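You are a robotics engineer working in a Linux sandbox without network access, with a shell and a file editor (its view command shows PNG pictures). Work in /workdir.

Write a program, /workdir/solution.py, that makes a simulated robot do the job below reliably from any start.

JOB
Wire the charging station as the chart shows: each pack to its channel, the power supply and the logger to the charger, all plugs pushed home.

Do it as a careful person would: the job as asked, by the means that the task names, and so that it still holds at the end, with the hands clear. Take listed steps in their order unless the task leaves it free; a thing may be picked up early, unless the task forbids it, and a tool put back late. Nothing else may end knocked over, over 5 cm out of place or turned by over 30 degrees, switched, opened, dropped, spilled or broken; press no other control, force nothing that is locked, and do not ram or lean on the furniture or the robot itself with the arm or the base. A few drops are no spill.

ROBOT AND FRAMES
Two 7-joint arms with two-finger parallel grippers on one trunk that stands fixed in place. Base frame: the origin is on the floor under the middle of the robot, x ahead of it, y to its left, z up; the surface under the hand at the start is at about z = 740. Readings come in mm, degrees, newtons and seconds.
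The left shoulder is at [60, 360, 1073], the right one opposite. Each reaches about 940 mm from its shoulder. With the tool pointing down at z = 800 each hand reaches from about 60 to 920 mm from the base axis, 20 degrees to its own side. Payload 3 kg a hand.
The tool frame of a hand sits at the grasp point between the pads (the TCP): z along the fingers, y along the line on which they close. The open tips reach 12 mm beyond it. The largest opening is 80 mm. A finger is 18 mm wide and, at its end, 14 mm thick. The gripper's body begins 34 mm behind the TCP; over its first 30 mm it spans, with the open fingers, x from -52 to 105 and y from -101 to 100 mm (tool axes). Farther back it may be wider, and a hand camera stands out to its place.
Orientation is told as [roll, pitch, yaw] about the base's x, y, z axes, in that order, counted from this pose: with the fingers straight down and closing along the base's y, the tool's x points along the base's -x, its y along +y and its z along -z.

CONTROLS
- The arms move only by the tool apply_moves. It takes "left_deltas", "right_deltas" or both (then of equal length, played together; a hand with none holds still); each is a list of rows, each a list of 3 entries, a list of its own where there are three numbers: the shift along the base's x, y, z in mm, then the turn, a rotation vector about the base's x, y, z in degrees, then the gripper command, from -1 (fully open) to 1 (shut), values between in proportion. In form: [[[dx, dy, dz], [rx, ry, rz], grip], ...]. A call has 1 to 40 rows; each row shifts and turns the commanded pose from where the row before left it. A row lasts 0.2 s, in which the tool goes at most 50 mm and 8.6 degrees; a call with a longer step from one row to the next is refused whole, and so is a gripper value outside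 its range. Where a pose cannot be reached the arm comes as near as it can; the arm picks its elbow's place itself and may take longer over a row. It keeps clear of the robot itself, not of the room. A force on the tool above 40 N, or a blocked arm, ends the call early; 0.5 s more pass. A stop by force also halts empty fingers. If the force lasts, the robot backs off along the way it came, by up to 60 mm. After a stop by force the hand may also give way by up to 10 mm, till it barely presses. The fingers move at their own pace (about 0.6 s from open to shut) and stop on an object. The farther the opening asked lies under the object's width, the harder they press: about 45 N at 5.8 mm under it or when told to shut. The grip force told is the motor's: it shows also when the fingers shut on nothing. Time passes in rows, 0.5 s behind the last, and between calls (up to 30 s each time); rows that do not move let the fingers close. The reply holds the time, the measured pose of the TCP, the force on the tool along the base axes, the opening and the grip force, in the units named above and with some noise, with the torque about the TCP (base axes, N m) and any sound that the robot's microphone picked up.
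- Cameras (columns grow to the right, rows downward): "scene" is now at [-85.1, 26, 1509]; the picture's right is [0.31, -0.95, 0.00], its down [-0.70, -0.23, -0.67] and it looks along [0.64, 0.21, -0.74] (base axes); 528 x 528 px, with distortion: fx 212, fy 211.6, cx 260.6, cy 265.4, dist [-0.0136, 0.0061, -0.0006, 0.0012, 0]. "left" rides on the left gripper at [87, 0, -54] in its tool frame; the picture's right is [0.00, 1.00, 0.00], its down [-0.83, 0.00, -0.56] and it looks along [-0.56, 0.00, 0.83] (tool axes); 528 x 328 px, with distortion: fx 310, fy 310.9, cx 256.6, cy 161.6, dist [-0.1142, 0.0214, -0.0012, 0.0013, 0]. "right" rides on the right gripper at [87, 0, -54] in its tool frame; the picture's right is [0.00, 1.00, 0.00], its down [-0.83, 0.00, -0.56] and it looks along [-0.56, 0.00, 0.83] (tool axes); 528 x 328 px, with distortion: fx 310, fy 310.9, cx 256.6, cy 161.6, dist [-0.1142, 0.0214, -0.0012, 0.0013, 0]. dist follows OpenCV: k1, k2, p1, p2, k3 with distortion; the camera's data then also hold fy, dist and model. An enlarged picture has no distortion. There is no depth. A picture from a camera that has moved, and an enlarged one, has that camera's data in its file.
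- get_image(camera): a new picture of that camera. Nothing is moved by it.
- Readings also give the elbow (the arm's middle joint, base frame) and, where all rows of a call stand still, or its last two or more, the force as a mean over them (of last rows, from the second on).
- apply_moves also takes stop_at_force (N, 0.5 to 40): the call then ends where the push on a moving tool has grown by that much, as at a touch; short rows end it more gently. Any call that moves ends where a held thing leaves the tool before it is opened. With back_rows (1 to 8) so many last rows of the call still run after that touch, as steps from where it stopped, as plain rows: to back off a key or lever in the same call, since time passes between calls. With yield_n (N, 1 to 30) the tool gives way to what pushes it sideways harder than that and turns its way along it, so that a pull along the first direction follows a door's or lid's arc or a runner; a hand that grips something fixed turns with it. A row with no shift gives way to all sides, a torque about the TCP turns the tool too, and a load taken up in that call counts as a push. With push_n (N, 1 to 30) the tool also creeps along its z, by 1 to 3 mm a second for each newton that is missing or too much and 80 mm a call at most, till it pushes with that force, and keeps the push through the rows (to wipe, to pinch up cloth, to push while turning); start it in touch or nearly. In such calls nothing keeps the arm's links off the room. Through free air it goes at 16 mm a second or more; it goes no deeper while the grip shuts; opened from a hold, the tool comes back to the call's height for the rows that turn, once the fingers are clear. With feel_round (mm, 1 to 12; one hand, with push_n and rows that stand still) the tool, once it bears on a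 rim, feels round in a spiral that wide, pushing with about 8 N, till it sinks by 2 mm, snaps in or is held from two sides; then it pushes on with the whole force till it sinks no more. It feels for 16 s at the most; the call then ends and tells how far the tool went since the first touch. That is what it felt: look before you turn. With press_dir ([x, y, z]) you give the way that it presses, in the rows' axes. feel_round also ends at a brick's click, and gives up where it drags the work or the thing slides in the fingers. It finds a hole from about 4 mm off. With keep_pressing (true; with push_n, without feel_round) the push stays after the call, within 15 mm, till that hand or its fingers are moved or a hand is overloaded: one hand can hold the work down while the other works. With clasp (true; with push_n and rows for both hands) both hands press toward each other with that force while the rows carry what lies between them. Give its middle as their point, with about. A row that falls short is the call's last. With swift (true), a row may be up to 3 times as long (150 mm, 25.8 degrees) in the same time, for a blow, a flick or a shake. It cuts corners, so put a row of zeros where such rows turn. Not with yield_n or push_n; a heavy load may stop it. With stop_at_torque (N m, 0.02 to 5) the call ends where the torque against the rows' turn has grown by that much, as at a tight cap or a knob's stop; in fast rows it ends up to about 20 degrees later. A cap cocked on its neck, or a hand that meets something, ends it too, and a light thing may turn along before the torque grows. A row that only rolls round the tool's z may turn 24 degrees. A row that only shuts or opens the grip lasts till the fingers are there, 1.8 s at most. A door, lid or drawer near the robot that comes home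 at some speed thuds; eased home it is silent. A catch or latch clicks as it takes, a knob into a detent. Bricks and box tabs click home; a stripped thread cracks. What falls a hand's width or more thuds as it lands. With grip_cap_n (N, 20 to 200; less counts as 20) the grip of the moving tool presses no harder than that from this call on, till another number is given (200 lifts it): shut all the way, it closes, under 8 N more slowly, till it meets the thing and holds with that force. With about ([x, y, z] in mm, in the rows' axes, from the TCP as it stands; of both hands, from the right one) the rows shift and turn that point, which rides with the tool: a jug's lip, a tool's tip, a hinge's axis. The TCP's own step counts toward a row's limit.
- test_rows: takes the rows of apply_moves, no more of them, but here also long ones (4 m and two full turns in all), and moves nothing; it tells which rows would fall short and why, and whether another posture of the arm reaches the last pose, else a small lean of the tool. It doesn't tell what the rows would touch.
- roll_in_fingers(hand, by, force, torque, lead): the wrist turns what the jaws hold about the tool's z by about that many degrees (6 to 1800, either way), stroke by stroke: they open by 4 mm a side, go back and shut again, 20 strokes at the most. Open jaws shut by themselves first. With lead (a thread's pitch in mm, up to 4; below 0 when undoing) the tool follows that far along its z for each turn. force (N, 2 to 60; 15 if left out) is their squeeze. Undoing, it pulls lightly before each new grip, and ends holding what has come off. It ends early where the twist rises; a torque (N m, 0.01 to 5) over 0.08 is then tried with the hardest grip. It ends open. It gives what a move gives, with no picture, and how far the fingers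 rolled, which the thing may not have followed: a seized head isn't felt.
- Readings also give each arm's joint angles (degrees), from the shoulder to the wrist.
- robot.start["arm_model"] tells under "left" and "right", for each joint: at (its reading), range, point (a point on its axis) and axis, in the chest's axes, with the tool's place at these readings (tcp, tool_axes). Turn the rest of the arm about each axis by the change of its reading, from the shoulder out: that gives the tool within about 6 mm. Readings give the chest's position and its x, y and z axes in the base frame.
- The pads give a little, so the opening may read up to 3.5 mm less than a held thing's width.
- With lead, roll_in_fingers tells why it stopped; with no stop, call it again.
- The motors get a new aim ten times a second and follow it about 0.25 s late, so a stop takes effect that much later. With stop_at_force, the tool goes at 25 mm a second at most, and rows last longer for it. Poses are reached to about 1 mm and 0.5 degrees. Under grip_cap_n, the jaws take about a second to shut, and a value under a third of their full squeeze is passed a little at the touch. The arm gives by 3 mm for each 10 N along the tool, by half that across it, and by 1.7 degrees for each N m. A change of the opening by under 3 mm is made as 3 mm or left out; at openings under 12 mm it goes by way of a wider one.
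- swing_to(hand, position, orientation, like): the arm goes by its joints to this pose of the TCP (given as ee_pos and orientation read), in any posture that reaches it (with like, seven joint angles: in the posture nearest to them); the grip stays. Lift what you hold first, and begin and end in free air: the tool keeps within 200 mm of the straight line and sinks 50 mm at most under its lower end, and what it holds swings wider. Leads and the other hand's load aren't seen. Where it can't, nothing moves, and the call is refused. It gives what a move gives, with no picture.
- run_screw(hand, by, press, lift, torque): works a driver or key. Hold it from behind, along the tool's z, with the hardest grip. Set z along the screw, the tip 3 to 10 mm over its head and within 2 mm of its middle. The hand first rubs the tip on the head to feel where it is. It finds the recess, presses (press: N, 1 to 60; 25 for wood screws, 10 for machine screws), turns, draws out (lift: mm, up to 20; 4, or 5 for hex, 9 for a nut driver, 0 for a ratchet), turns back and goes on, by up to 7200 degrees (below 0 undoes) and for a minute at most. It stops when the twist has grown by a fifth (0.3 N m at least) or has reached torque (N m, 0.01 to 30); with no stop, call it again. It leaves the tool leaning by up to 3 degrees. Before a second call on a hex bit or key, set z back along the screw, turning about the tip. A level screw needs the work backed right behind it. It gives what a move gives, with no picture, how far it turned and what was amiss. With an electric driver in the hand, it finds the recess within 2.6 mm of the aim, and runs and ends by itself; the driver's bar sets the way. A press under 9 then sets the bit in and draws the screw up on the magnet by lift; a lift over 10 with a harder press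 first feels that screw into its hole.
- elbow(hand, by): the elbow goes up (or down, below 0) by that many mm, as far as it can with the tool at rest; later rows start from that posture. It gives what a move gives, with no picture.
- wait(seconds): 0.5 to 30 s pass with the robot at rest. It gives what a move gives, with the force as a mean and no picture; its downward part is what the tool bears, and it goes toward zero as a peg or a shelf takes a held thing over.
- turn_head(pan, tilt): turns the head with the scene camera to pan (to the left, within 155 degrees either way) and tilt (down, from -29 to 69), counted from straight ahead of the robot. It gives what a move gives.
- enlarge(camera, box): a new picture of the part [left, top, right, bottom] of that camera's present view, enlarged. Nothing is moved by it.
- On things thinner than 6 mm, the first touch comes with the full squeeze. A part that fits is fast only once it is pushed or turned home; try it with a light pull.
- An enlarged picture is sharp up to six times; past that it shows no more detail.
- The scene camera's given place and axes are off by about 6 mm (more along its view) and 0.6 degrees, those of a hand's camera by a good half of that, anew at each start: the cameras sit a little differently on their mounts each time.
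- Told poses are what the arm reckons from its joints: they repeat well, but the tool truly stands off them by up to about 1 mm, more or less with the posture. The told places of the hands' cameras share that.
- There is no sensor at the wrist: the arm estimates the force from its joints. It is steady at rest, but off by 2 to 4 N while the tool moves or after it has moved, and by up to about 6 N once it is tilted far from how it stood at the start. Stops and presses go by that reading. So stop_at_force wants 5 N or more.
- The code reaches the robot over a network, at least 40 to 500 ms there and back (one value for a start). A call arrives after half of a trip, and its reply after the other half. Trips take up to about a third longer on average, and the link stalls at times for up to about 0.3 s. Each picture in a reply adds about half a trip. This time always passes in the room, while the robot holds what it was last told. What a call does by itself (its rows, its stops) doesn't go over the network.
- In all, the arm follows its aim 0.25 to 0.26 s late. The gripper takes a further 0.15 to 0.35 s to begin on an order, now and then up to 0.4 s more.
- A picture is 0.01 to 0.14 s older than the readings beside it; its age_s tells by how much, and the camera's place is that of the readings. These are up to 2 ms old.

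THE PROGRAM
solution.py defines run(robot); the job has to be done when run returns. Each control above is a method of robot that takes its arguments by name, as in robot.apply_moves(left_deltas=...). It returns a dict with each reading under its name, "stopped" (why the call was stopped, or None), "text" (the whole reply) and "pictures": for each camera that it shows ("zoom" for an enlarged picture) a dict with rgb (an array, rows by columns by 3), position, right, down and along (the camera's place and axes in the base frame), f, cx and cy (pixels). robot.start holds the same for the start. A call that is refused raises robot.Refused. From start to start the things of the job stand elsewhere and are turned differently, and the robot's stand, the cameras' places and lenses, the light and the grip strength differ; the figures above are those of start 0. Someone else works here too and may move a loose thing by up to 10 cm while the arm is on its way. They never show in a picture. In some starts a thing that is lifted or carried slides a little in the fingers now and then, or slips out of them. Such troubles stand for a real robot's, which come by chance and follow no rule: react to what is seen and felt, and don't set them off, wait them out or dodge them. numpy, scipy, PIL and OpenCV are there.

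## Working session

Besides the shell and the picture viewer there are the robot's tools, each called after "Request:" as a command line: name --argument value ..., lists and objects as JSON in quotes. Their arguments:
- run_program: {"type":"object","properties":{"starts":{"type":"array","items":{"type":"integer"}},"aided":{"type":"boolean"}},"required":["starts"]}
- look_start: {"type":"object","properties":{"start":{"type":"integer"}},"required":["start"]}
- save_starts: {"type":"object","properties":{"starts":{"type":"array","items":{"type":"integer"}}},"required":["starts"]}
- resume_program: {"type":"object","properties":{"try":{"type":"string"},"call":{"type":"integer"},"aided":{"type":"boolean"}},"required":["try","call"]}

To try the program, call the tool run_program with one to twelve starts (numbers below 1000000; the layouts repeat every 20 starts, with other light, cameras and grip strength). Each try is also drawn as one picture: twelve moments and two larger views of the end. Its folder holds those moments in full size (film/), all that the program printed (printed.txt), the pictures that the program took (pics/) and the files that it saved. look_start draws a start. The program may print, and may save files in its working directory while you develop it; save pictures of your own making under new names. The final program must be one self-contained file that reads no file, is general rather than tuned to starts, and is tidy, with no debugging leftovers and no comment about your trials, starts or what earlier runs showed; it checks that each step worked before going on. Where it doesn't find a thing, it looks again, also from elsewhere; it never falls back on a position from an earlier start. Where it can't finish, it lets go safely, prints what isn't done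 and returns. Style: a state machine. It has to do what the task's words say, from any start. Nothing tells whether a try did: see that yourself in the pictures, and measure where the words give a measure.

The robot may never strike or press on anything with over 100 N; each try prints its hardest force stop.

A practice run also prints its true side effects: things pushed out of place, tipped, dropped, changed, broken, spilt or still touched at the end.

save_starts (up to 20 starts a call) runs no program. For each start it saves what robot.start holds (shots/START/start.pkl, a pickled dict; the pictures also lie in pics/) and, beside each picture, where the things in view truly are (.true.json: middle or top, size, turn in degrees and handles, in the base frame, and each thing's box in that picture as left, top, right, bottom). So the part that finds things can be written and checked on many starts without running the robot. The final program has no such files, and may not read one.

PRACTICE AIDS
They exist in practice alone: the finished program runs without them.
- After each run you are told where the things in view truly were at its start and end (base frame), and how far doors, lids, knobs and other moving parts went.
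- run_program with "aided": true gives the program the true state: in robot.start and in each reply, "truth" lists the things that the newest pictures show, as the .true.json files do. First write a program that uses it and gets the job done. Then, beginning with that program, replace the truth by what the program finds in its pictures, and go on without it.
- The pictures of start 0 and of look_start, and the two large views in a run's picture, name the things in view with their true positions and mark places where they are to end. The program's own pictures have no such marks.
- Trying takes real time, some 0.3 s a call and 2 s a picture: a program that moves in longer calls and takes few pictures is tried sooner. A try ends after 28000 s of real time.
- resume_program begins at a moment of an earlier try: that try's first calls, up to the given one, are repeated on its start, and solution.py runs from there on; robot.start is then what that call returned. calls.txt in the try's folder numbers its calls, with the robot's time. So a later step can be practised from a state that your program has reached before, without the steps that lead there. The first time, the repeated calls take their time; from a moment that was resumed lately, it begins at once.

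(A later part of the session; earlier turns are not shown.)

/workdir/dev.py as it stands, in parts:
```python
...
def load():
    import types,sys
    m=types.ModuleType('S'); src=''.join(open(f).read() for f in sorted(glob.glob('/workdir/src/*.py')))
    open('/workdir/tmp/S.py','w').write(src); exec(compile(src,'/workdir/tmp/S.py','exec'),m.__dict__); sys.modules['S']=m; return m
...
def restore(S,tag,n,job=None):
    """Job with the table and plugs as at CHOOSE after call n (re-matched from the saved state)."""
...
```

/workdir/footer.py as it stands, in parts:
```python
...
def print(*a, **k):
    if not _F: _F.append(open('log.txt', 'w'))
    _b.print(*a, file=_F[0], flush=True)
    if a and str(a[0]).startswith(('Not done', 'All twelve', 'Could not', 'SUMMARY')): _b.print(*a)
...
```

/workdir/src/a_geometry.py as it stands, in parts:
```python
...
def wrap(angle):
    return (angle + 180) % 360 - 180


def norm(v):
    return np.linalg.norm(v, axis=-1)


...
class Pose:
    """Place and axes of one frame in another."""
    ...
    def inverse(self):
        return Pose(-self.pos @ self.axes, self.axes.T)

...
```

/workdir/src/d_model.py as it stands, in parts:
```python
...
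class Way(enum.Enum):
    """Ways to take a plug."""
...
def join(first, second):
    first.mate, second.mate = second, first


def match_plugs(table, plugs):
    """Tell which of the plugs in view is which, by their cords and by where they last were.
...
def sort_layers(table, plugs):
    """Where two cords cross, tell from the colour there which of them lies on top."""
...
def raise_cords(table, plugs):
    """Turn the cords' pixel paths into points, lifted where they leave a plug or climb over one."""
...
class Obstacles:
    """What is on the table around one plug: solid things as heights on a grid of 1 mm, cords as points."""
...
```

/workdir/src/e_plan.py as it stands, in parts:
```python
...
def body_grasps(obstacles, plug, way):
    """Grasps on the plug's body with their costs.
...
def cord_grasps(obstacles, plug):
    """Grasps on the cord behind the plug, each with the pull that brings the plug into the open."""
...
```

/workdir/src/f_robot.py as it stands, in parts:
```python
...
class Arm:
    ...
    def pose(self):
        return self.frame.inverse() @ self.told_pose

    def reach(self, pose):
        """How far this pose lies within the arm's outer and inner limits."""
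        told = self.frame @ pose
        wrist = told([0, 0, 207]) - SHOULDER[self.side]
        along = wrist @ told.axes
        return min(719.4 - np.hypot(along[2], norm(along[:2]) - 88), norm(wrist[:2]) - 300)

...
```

View /workdir/tmp/m.png

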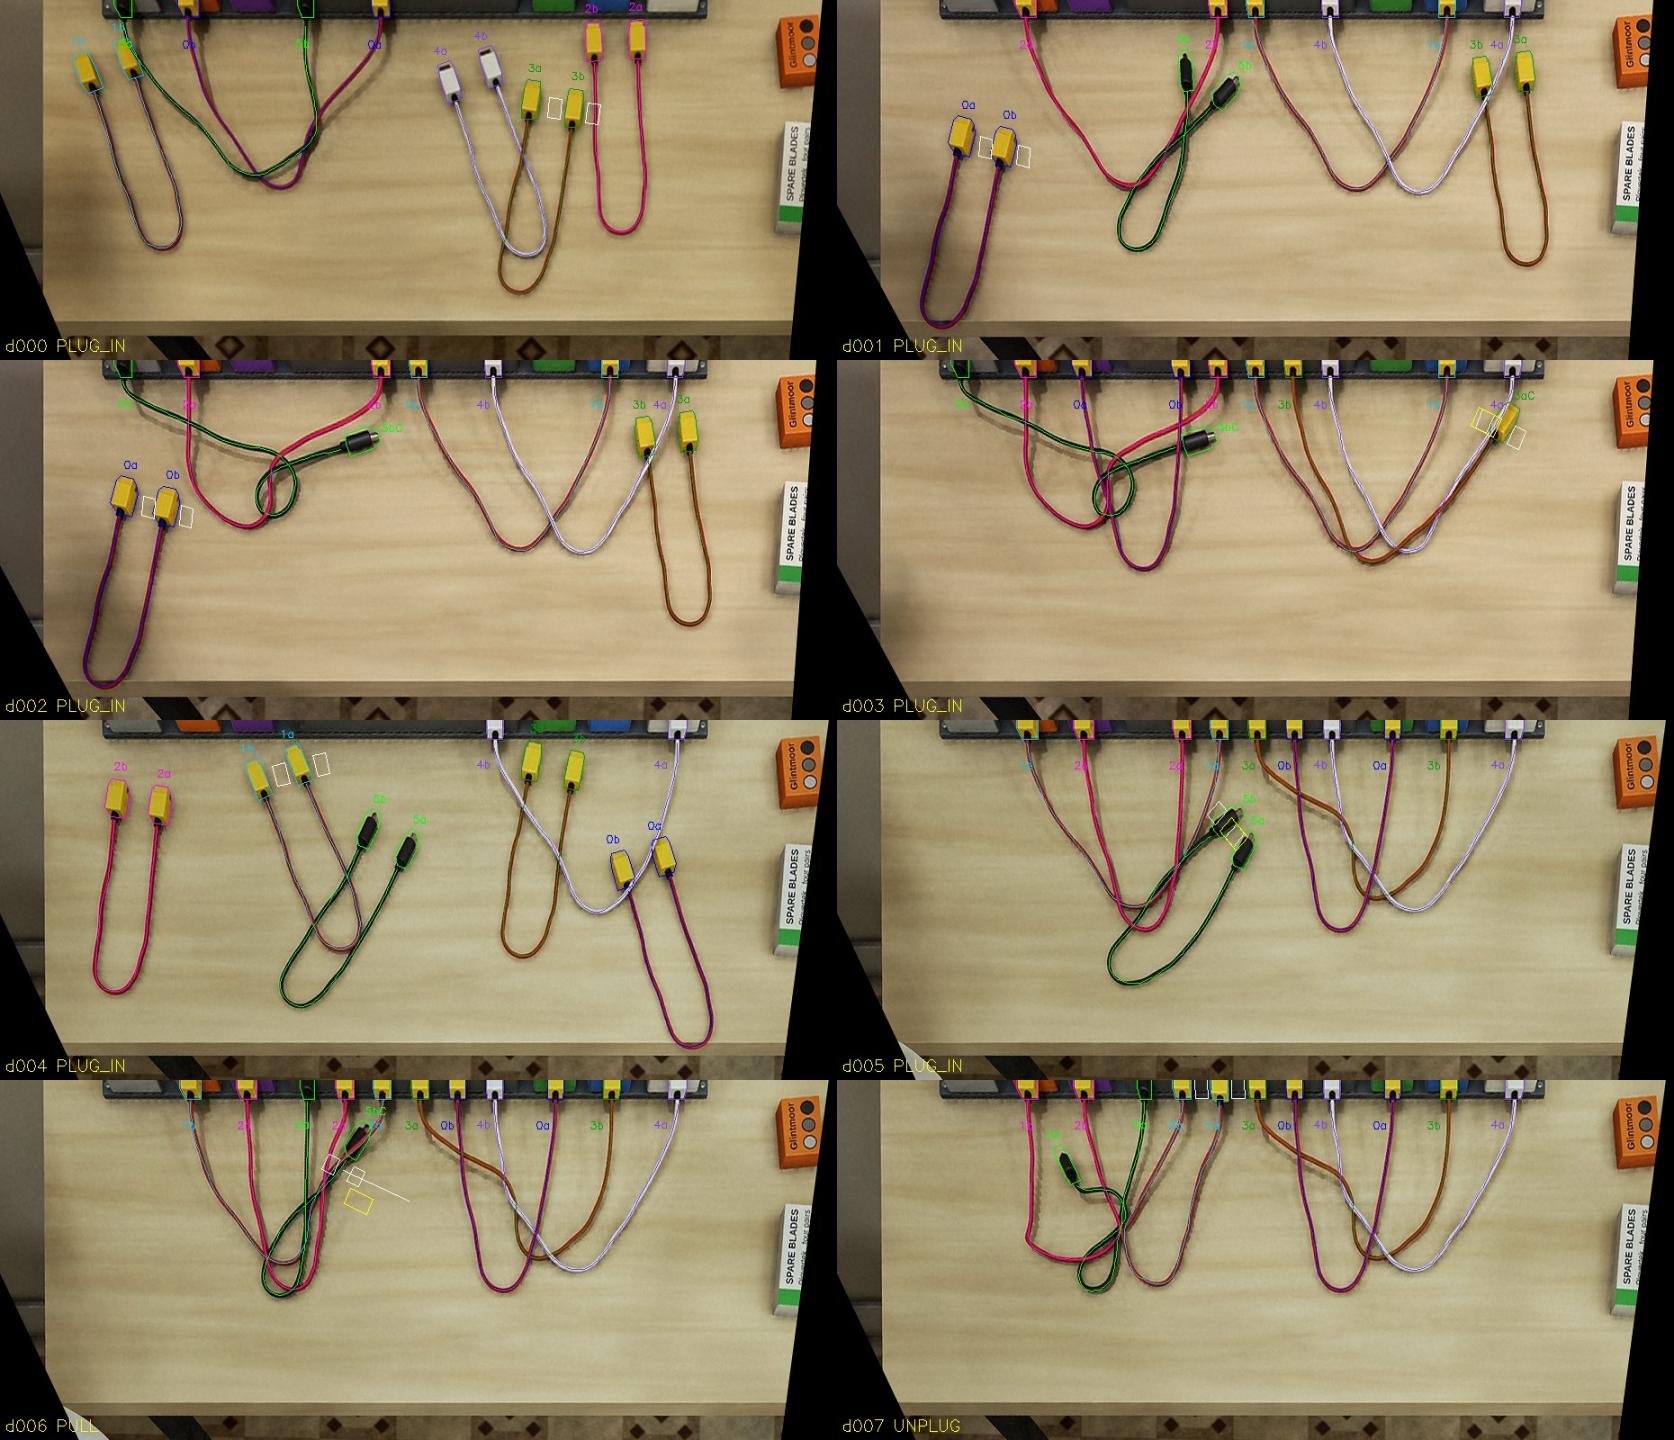

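```bash
cd /workdir && cat > t13.py <<'EOF'
from dev import *
S=load(); R=[]
for d in sorted(glob.glob('runs/01[3-9]_start*')):
    ST=pickle.load(open(d+'/states.pkl','rb')); ns=sorted(ST)
    for n,m in zip(ns,ns[1:]):
        A,B=ST[n]['plugs'],ST[m]['plugs']
        for i in range(12):
            j=i^1
            if A[i]['socket'] is None and B[i]['socket'] is not None and A[j]['socket'] is None and A[j]['seen'] and B[j]['seen']:
                p,q,q2,p2=(S.Pose(*x['pose']) for x in(A[i],A[j],B[j],B[i]))
                side=np.sign(p.pos[1]-q.pos[1]); mv=p2.pos-p.pos; dq=q2.pos-q.pos
                R.append((mv[0],mv[1]*side,q.pos[0],q.yaw*side,dq[0],dq[1]*side,S.wrap(q2.yaw-q.yaw)*side))
R=np.array(R); R=R[np.argsort(R[:,1])]
print('fwd out | mate x yaw | dx dout dyaw'); print('\n'.join(' '.join('%4.0f'%v for v in r) for r in R))
EOF
python3 t13.py | pr -3 -t -w 130
cat > t14.py <<'EOF'
from dev import *
import sys
S=load()
for a in sys.argv[1:]:
    tag,n,i,goal=a.split(':'); job=restore(S,tag,int(n))
    for kind in S.PLUG_SIZE: S.match_plugs(job.table,[p for p in job.plugs if p.kind==kind])
    S.sort_layers(job.table,job.plugs); S.raise_cords(job.table,job.plugs)
    p=job.plugs[int(i)]; p.goal=int(goal); O=S.Obstacles(job.table,job.plugs,p); print(a,p.pose.pos,p.pose.yaw,{job.plugs.index(k):round(float(v),2) for k,v in p.under.items()})
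    for name,gs in(('in',S.body_grasps(O,p,S.Way.PLUG_IN)),('shift',S.body_grasps(O,p,S.Way.SHIFT)),('pull',S.cord_grasps(O,p))):
        for g in sorted(gs,key=lambda g:g.cost)[:2]: print('  ',name,len(gs),'%.1f'%g.cost,g.pose.pos,'%.0f %.0f'%(g.pose.yaw,g.pose.pitch),g.opening,g.entry,[int(a.reach(g.pose)) for a in job.arms])
    near=O.cords[(S.norm(O.cords[:,:2]-p.pose.pos[:2])<30)&(O.own>30)]; print(np.round(p.pose.inverse()(near)[::2]).astype(int).tolist())
EOF
python3 t14.py 013_41:161:11:3 013_44:253:11:0 013_41:229:6:9 013_44:64:11:0 013_40:89:6:7
```

```text
fwd out | mate x yaw | dx dout dyaw	     66	  80  -78  -34	 -1    1  -11	      	86  203	 -96   -0   22	-21  -52
 116 -107  -70	 31    1    3	 9	    114	  80 -131  -10	  7  -11  -39	      	59  207	 -59   10   44	-20  -59
 124  -81  -66	 -7    3   -1	-1	     62	  88  -20   14	  2    0    7	      	68  210	 -70	8    3	 -0  -58
  93  -23  -93	  9   31  -16	 3	    112	 108 -134   -5	  2  -16  -45	      	82  211	 -63   34   -3	  8  -72
 130  -15 -147	 -9   16  -39	-4	    125	 114 -133   -0	  4   -5  -42	      	19  215	 -57  -35   -1	  1  -26
   8   -0  -17	 14   -2    0	-0	     15	 138  -34   -9	  0   -0    1	       109  216 -102   18    4	  0  -71
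  12	6  -47	-30    2   -0	19	     19	 139  -22   17	 -0   -4   -2	      	84  217 -111  -23    4	 -8  -32
 116   12 -113	 17    3    0	 4	     35	 152  -54  -10	 37  -12    6	       118  225 -108   22  -48	 31  -91
  64   16  -56	-25   -4    6  -14	    188	 159 -133   17	  4   -2  -68	      	13  231	 -19	3  -73	 81  -44
  41   25  -34	 20    3    0	 6	     21	 175  -49  -19	 33  -15   -9	      	53  233	 -83  -42   10	 31  -29
  18   26  -19	  7  -13   21	-2	     75	 175  -83   -7	  4   -3  -30	      	97  234	 -88   19   -6	 18  -75
  94   31  -92	 13   20  -18  -39	     40	 176  -39   10	 25   -5  -38	       168  240 -144   12   -5	  4  -52
  29   38  -28	 11   -0    0	-0	     79	 184 -102  -14	-12    9  -50	      	67  245	 -74	1  -24	 33  -60
  82   50  -89	  7    7   -1	10	     18	 189  -26    2	  9   -7  -27	      	61  246 -118  -53   -1	  1   -7
  39   62  -31	 22    3   -0	 8	    148	 189  -65   14	 -1    2  -50	       106  268	 -95	5   -5	  7  -73
 118   70 -129	 -2    9    6  -30	     69	 193  -91   -1	-16   34  -57	      	36  270	 -16   42 -101	 40  -94
  45   75  -18	 10    1   -0	 3	    136	 202 -133   14	  6   -1  -80	      	31  272	 -20   22  -76	 81  -68
013_41:161:11:3 [-73.19  46.24   6.  ] -71.0 {4: 1.0, 5: 1.0}
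   shift 6 12.4 [-76.77  56.65  15.62] -41 -24 36 [-18.37 -21.13   0.  ] [174, -86]
   shift 6 12.9 [-76.77  56.65  15.62] -41 -24 30 [-18.37 -21.13   0.  ] [174, -86]
   pull 87 19.3 [-89.09 101.21  14.01] -63 -12 16 [-23.2  -11.74   0.  ] [159, -125]
   pull 87 19.4 [-91.36 117.77  14.01] -70 -12 13 [-20.7   -7.46   0.  ] [158, -140]
[[-29, 4, 18], [-22, 3, 19], [-14, 2, 21], [-6, 2, 22], [1, 3, 23], [8, 4, 24], [15, 6, 25], [22, 10, 25], [25, 11, 25], [19, 8, 25], [12, 5, 24], [5, 3, 23], [-3, 2, 22], [-10, 2, 21], [-18, 3, 20], [-25, 4, 19]]
013_44:253:11:0 [-48.43  50.98   6.  ] -31.0 {2: 1.0, 3: 1.0, 4: 1.0, 5: 1.0}
   pull 223 18.7 [-78.54  69.24  12.4 ] -25 0 17 [-34.52 -16.86   0.  ] [208, 9]
   pull 223 19.4 [-79.82  66.52  12.4 ] -25 0 16 [-33.67 -15.05   0.  ] [209, 12]
[[16, -24, 26], [9, -26, 25], [1, -25, 25], [-6, -24, 24], [-13, -22, 23], [-20, -20, 22], [-23, -19, 21], [-16, -21, 22], [-9, -23, 23], [-2, -25, 24], [5, -26, 25], [12, -25, 25], [8, 13, 26], [1, 11, 26], [-6, 8, 26], [-13, 6, 25], [-20, 5, 25], [-27, 4, 24], [-24, 5, 24], [-17, 5, 25], [-10, 7, 25], [-3, 10, 26], [4, 12, 26]]
013_41:229:6:9 [ -52.05 -291.59    6.  ] -35.0 {2: 0.5, 3: 0.5, 8: 0.0, 9: 0.0}
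   in 14 9.4 [ -61.06 -285.28   14.92] -27 -15 26 [ 8.17 16.04  0.  ] [16, 103]
   in 14 9.9 [ -61.06 -285.28   15.43] -27 -21 26 [ 8.17 16.04  0.  ] [31, 112]
   shift 3 11.4 [ -61.06 -285.28   13.74] -20 -5 28 [ 5.47 15.04  0.  ] [-11, 86]
   shift 3 12.4 [ -61.06 -285.28   14.92] -20 -15 28 [ 5.47 15.04  0.  ] [15, 107]
   pull 255 13.9 [ -80.02 -272.56   12.4 ] -32 0 13 [-14.91 -23.7    0.  ] [-5, 86]
   pull 255 14.1 [ -80.02 -272.56   14.01] -32 -12 13 [11.72 18.62  0.  ] [31, 107]
[[14, 6, 26], [8, 2, 26], [1, 0, 26], [-6, -2, 25], [-13, -4, 25], [-20, -5, 24], [-27, -4, 23], [-23, -5, 23], [-16, -4, 24], [-10, -3, 25], [-3, -1, 25], [4, 0, 26], [11, 4, 26]]
013_44:64:11:0 [-102.84   39.31    6.  ] -24.000000000000004 {2: 1.0, 3: 1.0}
   in 706 0.0 [-110.15   42.56   14.92] -24 -15 24 None [210, 65]
   in 706 0.3 [-110.15   42.56   14.92] -32 -15 27 None [211, 59]
   shift 350 0.0 [-107.41   41.34   13.74] -24 -5 24 None [242, 55]
   shift 350 0.6 [-107.41   41.34   13.74] -24 -5 18 None [242, 55]
   pull 519 10.4 [-179.75   82.8    12.4 ] -36 0 13 None [185, 66]
   pull 519 10.5 [-233.15  118.05   12.4 ] -35 0 13 None [123, 70]
[]
013_40:89:6:7 [ -61.86 -124.33    6.  ] -12.0 {8: 1.0, 9: 1.0}
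   pull 237 10.8 [-177.58 -114.79   12.4 ] 28 0 13 None [200, 135]
   pull 237 11.4 [-177.58 -114.79   14.01] 28 -12 13 None [218, 169]
[[-22, 18, 0]]
```

```bash
cd /workdir && ls && wc -l src/*.py && cat build.sh && cat src/a_geometry.py src/b_station.py
```

```text
ba0.py
ba1.py
build.sh
dev.py
dump.py
exp_head.py
footer.py
geo.py
m1.py
m2.py
old
pics
replay.py
runs
shots
show.py
solution.py
src
start0
stats.py
t1.py
t10.py
t11.py
t12.py
t13.py
t14.py
t2.py
t3.py
t4.py
t5.py
t6.py
t7.py
t8.py
t9.py
tmp
tools_m.py
x_relay.py
  190 src/a_geometry.py
  128 src/b_station.py
  299 src/c_leads.py
  217 src/d_model.py
  359 src/e_plan.py
  120 src/f_robot.py
  447 src/g_job.py
 1760 total
#!/bin/bash
# build.sh dev|final [extra]
cd /workdir
if [ "$1" = final ]; then cat src/*.py > solution.py; else cat src/*.py footer.py $2 > solution.py; fi
python3 -c "import ast;ast.parse(open('solution.py').read())" && wc -l solution.py
"""Wire the charging station as its chart shows.

All planning is done in the station's frame: the origin lies on the table under
the middle of the row of sockets, x runs into the sockets, y to the left, z up.
Lengths are in mm, angles in degrees.
"""
import copy
import enum
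import functools
import itertools

import cv2
import numpy as np
from scipy import ndimage
from scipy.optimize import least_squares
from scipy.spatial.transform import Rotation

# --------------------------------------------------------------------------
# Shapes of the equipment
# --------------------------------------------------------------------------
TABLE_Z = 740.0
SOCKET_Z = 32.0
SOCKET_Y = np.array([295, 225, 165, 100, 60, 20, -20, -60, -100, -165, -225, -295.0])
SOCKET_KIND = ['black', 'yellow', 'yellow', 'black', 'yellow', 'yellow',
               'yellow', 'yellow', 'white', 'yellow', 'yellow', 'white']
SOCKET_NAMES = ['the power supply', 'the outer left pack', 'the inner left pack', 'DC IN', 'channel 1', 'channel 2',
                'channel 3', 'channel 4', 'LOG', 'the inner right pack', 'the outer right pack', 'the logger']
SUPPLY, DC_IN, LOG, LOGGER = 0, 3, 8, 11
PACKS = (1, 2, 9, 10)
CHANNELS = (4, 5, 6, 7)
PACK_HUES = {'orange': 22, 'green': 125, 'blue': 215, 'purple': 272}
HOLE = {'yellow': (15.0, 7.9), 'white': (13.4, 5.7), 'black': (6.6, 6.6)}
# Blocks of the station: front x, middle y, half width, top z.
STATION_BLOCKS = ([(-6, 0, 331, 8), (0, 0, 124, 76)]
                  + [(0, SOCKET_Y[k], 22, 55) for k in PACKS]
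                  + [(0, SOCKET_Y[k], 27, 64) for k in (SUPPLY, LOGGER)])
TABLE_FRONT, TABLE_LEFT = -335.0, 398.0
# Along a plug from its middle: rear of the body, shoulder, tip; then its width.
PLUG_SIZE = {'yellow': (-17.0, 9.0, 17.0, 17.0), 'white': (-17.5, 8.5, 17.5, 17.0), 'black': (-18.0, 8.0, 18.0, 12.0)}
LEAST_OUTLINE = {'yellow': 25, 'white': 15, 'black': 5}
PLUG_HEIGHT, RELIEF = 12.0, 7.0
CORD_COLOUR = {'yellow': 'red', 'white': 'white', 'black': 'black'}
CORD_RADIUS, CORD_LENGTH = 2.0, 403.0
CHART_CORNERS = ((180, 330, 100), (180, -330, 330))

# A hand's frame sits at its grasp point: x ahead, y along the closing line, z up the fingers.
PAD_CORNER = (-9.0, 9.1, -9.45)
FINGER_TIP, FINGER = 12.0, 14.0    # reach beyond the grasp point, thickness
SHOULDER = {'left': np.array([60, 360, 1073.0]), 'right': np.array([60, -360, 1073.0])}
PARKING = {'left': (460, 570, 1030), 'right': (440, -420, 1030)}
TILT = 15.0
CARRY_Z, HOVER_Z = 62.0, 76.0
SWEEP_GAP = 1.3    # between a plug and fingertips that pass over it
MOST_TRIES = 30


# --------------------------------------------------------------------------
# Geometry
# --------------------------------------------------------------------------
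def turn(yaw=0.0, pitch=0.0, roll=0.0):
    """Rotation by roll about x, then pitch about y, then yaw about z."""
    a, b, c = np.radians([yaw, pitch, roll])
    ca, sa, cb, sb, cc, sc = np.cos(a), np.sin(a), np.cos(b), np.sin(b), np.cos(c), np.sin(c)
    return np.array([[ca * cb, ca * sb * sc - sa * cc, ca * sb * cc + sa * sc],
                     [sa * cb, sa * sb * sc + ca * cc, sa * sb * cc - ca * sc],
                     [-sb, cb * sc, cb * cc]])


def wrap(angle):
    return (angle + 180) % 360 - 180


def norm(v):
    return np.linalg.norm(v, axis=-1)


def grid(*axes):
    return np.array(list(itertools.product(*axes)), float)


def ramp(x, zero, one):
    return np.clip((x - zero) / (one - zero), 0, 1)


class Pose:
    """Place and axes of one frame in another."""

    def __init__(self, pos, axes):
        self.pos, self.axes = np.array(pos, float), axes

    def __call__(self, points):
        return np.asarray(points, float) @ self.axes.T + self.pos

    def __matmul__(self, other):
        return Pose(self(other.pos), self.axes @ other.axes)

    def inverse(self):
        return Pose(-self.pos @ self.axes, self.axes.T)

    def shifted(self, shift):
        return Pose(self.pos + shift, self.axes)

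    @property
    def yaw(self):
        return np.degrees(np.arctan2(self.axes[1, 0], self.axes[0, 0]))

    @property
    def pitch(self):
        return -np.degrees(np.arcsin(np.clip(self.axes[2, 0], -1, 1)))


def small_pose(x):
    return Pose(x[:3], Rotation.from_rotvec(np.radians(x[3:6])).as_matrix())


def level_pose(x):
    return Pose(x[:3], turn(x[3]))


def socket_place(k):
    return np.array([0.0, SOCKET_Y[k], SOCKET_Z])


def seated_pose(k):
    return Pose(socket_place(k) - [PLUG_SIZE[SOCKET_KIND[k]][1], 0, 0], np.eye(3))


def sample(image, uv):
    """Values of an image at pixel places; 0 outside it."""
    uv = np.asarray(uv)
    return ndimage.map_coordinates(image, [uv[..., 1], uv[..., 0]], order=1, cval=0.0)


class View:
    """A picture with the pose and lens of its camera."""

    def __init__(self, picture):
        self.rgb = picture['rgb']
        u, _, vt = np.linalg.svd(np.array([picture[k] for k in ('right', 'down', 'along')], float).T)
        self.camera = Pose(picture['position'], u @ vt)
        self.f = np.array([picture['f'], picture.get('fy', picture['f'])], float)
        self.centre = np.array([picture['cx'], picture['cy']], float)
        self.dist = picture.get('dist', [0.0] * 5)

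    def seen_from(self, frame, mount=None):
        """The same view told in another frame, with a correction of the camera's mount."""
        view = copy.copy(self)
        view.camera = frame.inverse() @ (self.camera @ mount if mount else self.camera)
        return view

    def project(self, points):
        c = (np.asarray(points, float) - self.camera.pos) @ self.camera.axes
        depth = np.maximum(c[..., 2], 1e-3)
        x, y = np.clip(c[..., 0] / depth, -3, 3), np.clip(c[..., 1] / depth, -3, 3)
        k1, k2, p1, p2, k3 = self.dist
        r = x * x + y * y
        gain = 1 + r * (k1 + r * (k2 + r * k3))
        return self.centre + self.f * np.stack([x * gain + 2 * p1 * x * y + p2 * (r + 2 * x * x),
                                                y * gain + p1 * (r + 2 * y * y) + 2 * p2 * x * y], -1)

    def margin(self, points):
        """Pixels from the picture's border, below 0 outside it."""
        uv = self.project(points)
        return np.minimum(uv, np.array(self.rgb.shape[1::-1]) - 1 - uv).min(-1)

    def colours(self, points):
        uv = self.project(points).astype(np.float32)
        return cv2.remap(self.rgb, uv[..., 0], uv[..., 1], cv2.INTER_CUBIC).astype(np.float32)

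    def box(self, points):
        uv = self.project(points)
        size = self.rgb.shape[1::-1]
        return [int(x) for x in (*np.clip(uv.min(0), 0, size), *np.clip(uv.max(0) + 1, 0, size))]

    def box_round(self, point, radius):
        half = radius * self.f[0] / ((point - self.camera.pos) @ self.camera.axes[:, 2])
        uv, size = self.project(point), self.rgb.shape[1::-1]
        return [int(x) for x in (*np.clip(uv - half, 0, size), *np.clip(uv + half, 0, size))]


def plane_points(origin, across, down, across_range, down_range, step):
    a, b = np.meshgrid(np.arange(*across_range, step), np.arange(*down_range, step))
    return np.asarray(origin, float) + a[..., None] * np.array(across) + b[..., None] * np.array(down)


def sub_pixel(profile, i):
    a, b, c = profile[i - 1:i + 2]
    return i + 0.5 * (a - c) / min(a - 2 * b + c, -1e-9)


# --------------------------------------------------------------------------
# Seeing the station and its chart
# --------------------------------------------------------------------------
def pack_colours(rgb):
    """How much each pixel has of each pack colour."""
    hsv = cv2.cvtColor((np.asarray(rgb, np.float32) + 4) / 259, cv2.COLOR_RGB2HSV)
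    strong = ramp(hsv[..., 1], 0.3, 0.55)
    return [strong * ramp(abs(wrap(hsv[..., 0] - hue)), *((19, 11) if name == 'orange' else (36, 22)))
            for name, hue in PACK_HUES.items()]


def pack_scores(view, places):
    """Match of each pack's front with each colour, for station places (x, y, yaw)."""
    face = grid([0], [-16, 0, 16], [-14, 13])
    spots = np.vstack([face, grid([0], [-15, 15], [0]), grid([0], [-4, 0, 4], [0]), grid([-8], [-14, 0, 14], [-31])])
    weights = np.r_[[1 / 8] * 8, [-0.4 / 3] * 6]
    local = spots + np.array([socket_place(k) for k in PACKS])[:, None]
    cos, sin = (f(np.radians(places[:, 2]))[:, None, None] for f in (np.cos, np.sin))
    uv = view.project(np.stack([places[:, 0, None, None] + cos * local[..., 0] - sin * local[..., 1],
                                places[:, 1, None, None] + sin * local[..., 0] + cos * local[..., 1],
                                TABLE_Z + local[..., 2] + 0 * cos], -1))
    return np.stack([sample(colour, uv) @ weights for colour in pack_colours(view.rgb)], -1)


def search_station(view, places, steps):
    """Best of the given station places, refined; with the score of each pack and colour."""
    for step in (*steps, None):
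        scores = np.concatenate([pack_scores(view, part) for part in np.array_split(places, len(places) // 8000 + 1)])
        total = np.max([scores[:, range(4), order].sum(1) for order in itertools.permutations(range(4))], 0)
        best = total.argmax()
        if step is None:
            x, y, yaw = places[best]
            return level_pose([x, y, TABLE_Z, yaw]), scores[best]
        places = places[best] + grid(*[np.arange(-4, 5)] * 3) * step


def find_socket(view, k, reach):
    """Pixel place of a socket's middle, sought within reach of where it should be."""
    width, height = HOLE[SOCKET_KIND[k]]
    place = socket_place(k)
    blur = max(0.35, 0.9 * norm(place - view.camera.pos) / view.f[0])
    step = blur / 2.5
    half = np.array([width, height]) / 2 + 0.3 + 3 * blur
    n = (half / step).astype(int)
    a, b = np.meshgrid(*(np.arange(-m, m + 1) * step for m in n))
    outside = np.hypot(a, b) - width / 2 if width == height else np.maximum(abs(a) - width / 2, abs(b) - height / 2)
    rim, hole = (np.exp(-((outside - at) / blur) ** 2) for at in (blur - 0.05, -blur - 0.35))
    points = plane_points(place, [0, 1, 0], [0, 0, 1], *((-h - reach, h + reach) for h in half), step)
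    if view.margin(points[::len(points) - 1, ::points.shape[1] - 1]).min() < 0:
        return None
    match = cv2.matchTemplate(np.log(view.colours(points).max(2) + 8) + np.log(view.colours(points).min(2) + 8),
                              (rim / rim.sum() - hole / hole.sum()).astype(np.float32), cv2.TM_CCORR)
    j, i = np.unravel_index(match.argmax(), match.shape)
    if match[j, i] < 0.7 or not (0 < i < match.shape[1] - 1 and 0 < j < match.shape[0] - 1):
        return None
    return view.project(points[n[1], n[0]] + step * np.array([0, sub_pixel(match[j], i), sub_pixel(match[:, i], j)]))


def find_pad(view, side, opening):
    """The rear outer corner of a finger's pad: its point in the hand's frame and its pixel, or None."""
    corner = np.array([PAD_CORNER[0], side * (opening / 2 + PAD_CORNER[1]), PAD_CORNER[2]])
    points = plane_points(corner, [0, side, 0], [0, 0, -1], (-14, 11), (-17, 10), 0.1)
    grey = cv2.GaussianBlur(np.maximum(view.colours(points), 0).mean(2), (0, 0), 2)
    pattern = np.zeros((100, 70), np.float32)
    pattern[:80, :50], pattern[:80, 50:], pattern[80:, :50] = -1 / 4000, 0.5 / 1600, 0.5 / 1000
    match = cv2.matchTemplate(np.log(grey + 5), pattern, cv2.TM_CCORR)
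    j, i = np.add(np.unravel_index(match.argmax(), match.shape), (80, 50))
    edges = (np.diff(grey[j - 80:j - 20, i - 15:i + 15].mean(0)), np.diff(grey[j - 15:j + 15, i - 50:i - 10].mean(1)))
    if match.max() < 0.8 or any(edge.argmax() in (0, len(edge) - 1) for edge in edges):
        return None
    across, down = (0.1 * (sub_pixel(edge, edge.argmax()) - 14.5) for edge in edges)
    return corner, view.project(points[j, i] + [0, side * across, -down])


def fit_station(views, frame, spread, pads=(), reaches=(8, 3)):
    """Fit the station's frame and the camera's mount to the sockets (and finger pads) in view.

    spread: how far the mount may be off (mm, degrees). pads: (view, hand pose, point, pixel).
    Returns the frame, the mount and the sightings (view, socket, pixel) that agree with them.
    """
    def misses(x, sightings):
        station, mount = level_pose(x[6:]), small_pose(x)
        marks = [(view.seen_from(station, mount), socket_place(k), uv) for view, k, uv in sightings]
        marks += [(view.seen_from(hand, mount), point, uv) for view, hand, point, uv in pads]
        return np.array([(view.project(point) - uv) * norm(point - view.camera.pos) / view.f
                         for view, point, uv in marks]).reshape(-1, 2)

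    def residuals(x, sightings):
        return np.r_[misses(x, sightings).ravel() / noise, x[:3] / spread[0], x[3:6] / spread[1], (x[8] - TABLE_Z) / 3]

    noise = 0.07 * spread[0]
    x = np.r_[np.zeros(6), frame.pos, frame.yaw]
    for reach in reaches:
        sightings = [(view, k, find_socket(view.seen_from(level_pose(x[6:]), small_pose(x)), k, reach))
                     for view in views for k in range(len(SOCKET_Y))]
        sightings = [s for s in sightings if s[2] is not None]
        x = least_squares(residuals, x, loss='soft_l1', args=(sightings,)).x
        x = least_squares(residuals, x, loss='cauchy', args=(sightings,)).x
    agree = [s for s, miss in zip(sightings, norm(misses(x, sightings))) if miss < 5 * noise]
    return level_pose(x[6:]), small_pose(x), agree


def read_chart(view):
    """Pack colours in the order of the channels that their drawn wires run to, or None."""
    (x, left, low), (_, right, high) = CHART_CORNERS
    rgb = view.colours(plane_points([x, left, high], [0, -1, 0], [0, 0, -1], (0, left - right), (0, high - low), 1.0))
    rgb = np.maximum(rgb, 0)
    paper = np.median(rgb[rgb.min(2) > np.percentile(rgb.min(2), 75)], 0)
    rgb = np.minimum(rgb / paper, 1.3) * 190
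    legs = {}
    for name, colour in zip(PACK_HUES, pack_colours(rgb)):
        mask = ((colour > 0.2) & (rgb.max(2) - rgb.min(2) > 35)).astype(np.uint8)
        parts, count = ndimage.label(cv2.dilate(mask, np.ones((7, 11), np.uint8)))
        if count == 0:
            return None
        drawing = (parts == 1 + np.argmax(ndimage.sum(mask, parts, range(1, count + 1)))) & (mask > 0)
        heights = drawing.sum(0)
        columns = np.nonzero(heights > 14)[0]
        if len(columns) < 10:
            return None
        far = columns[abs(columns - np.median(columns)) > 35]
        if len(far) == 0 or np.ptp(far) > 14:
            return None
        legs[name] = np.median(far)
    gaps = np.diff(sorted(legs.values()))
    return sorted(legs, key=legs.get) if gaps.min() > 0.6 * gaps.max() else None
```

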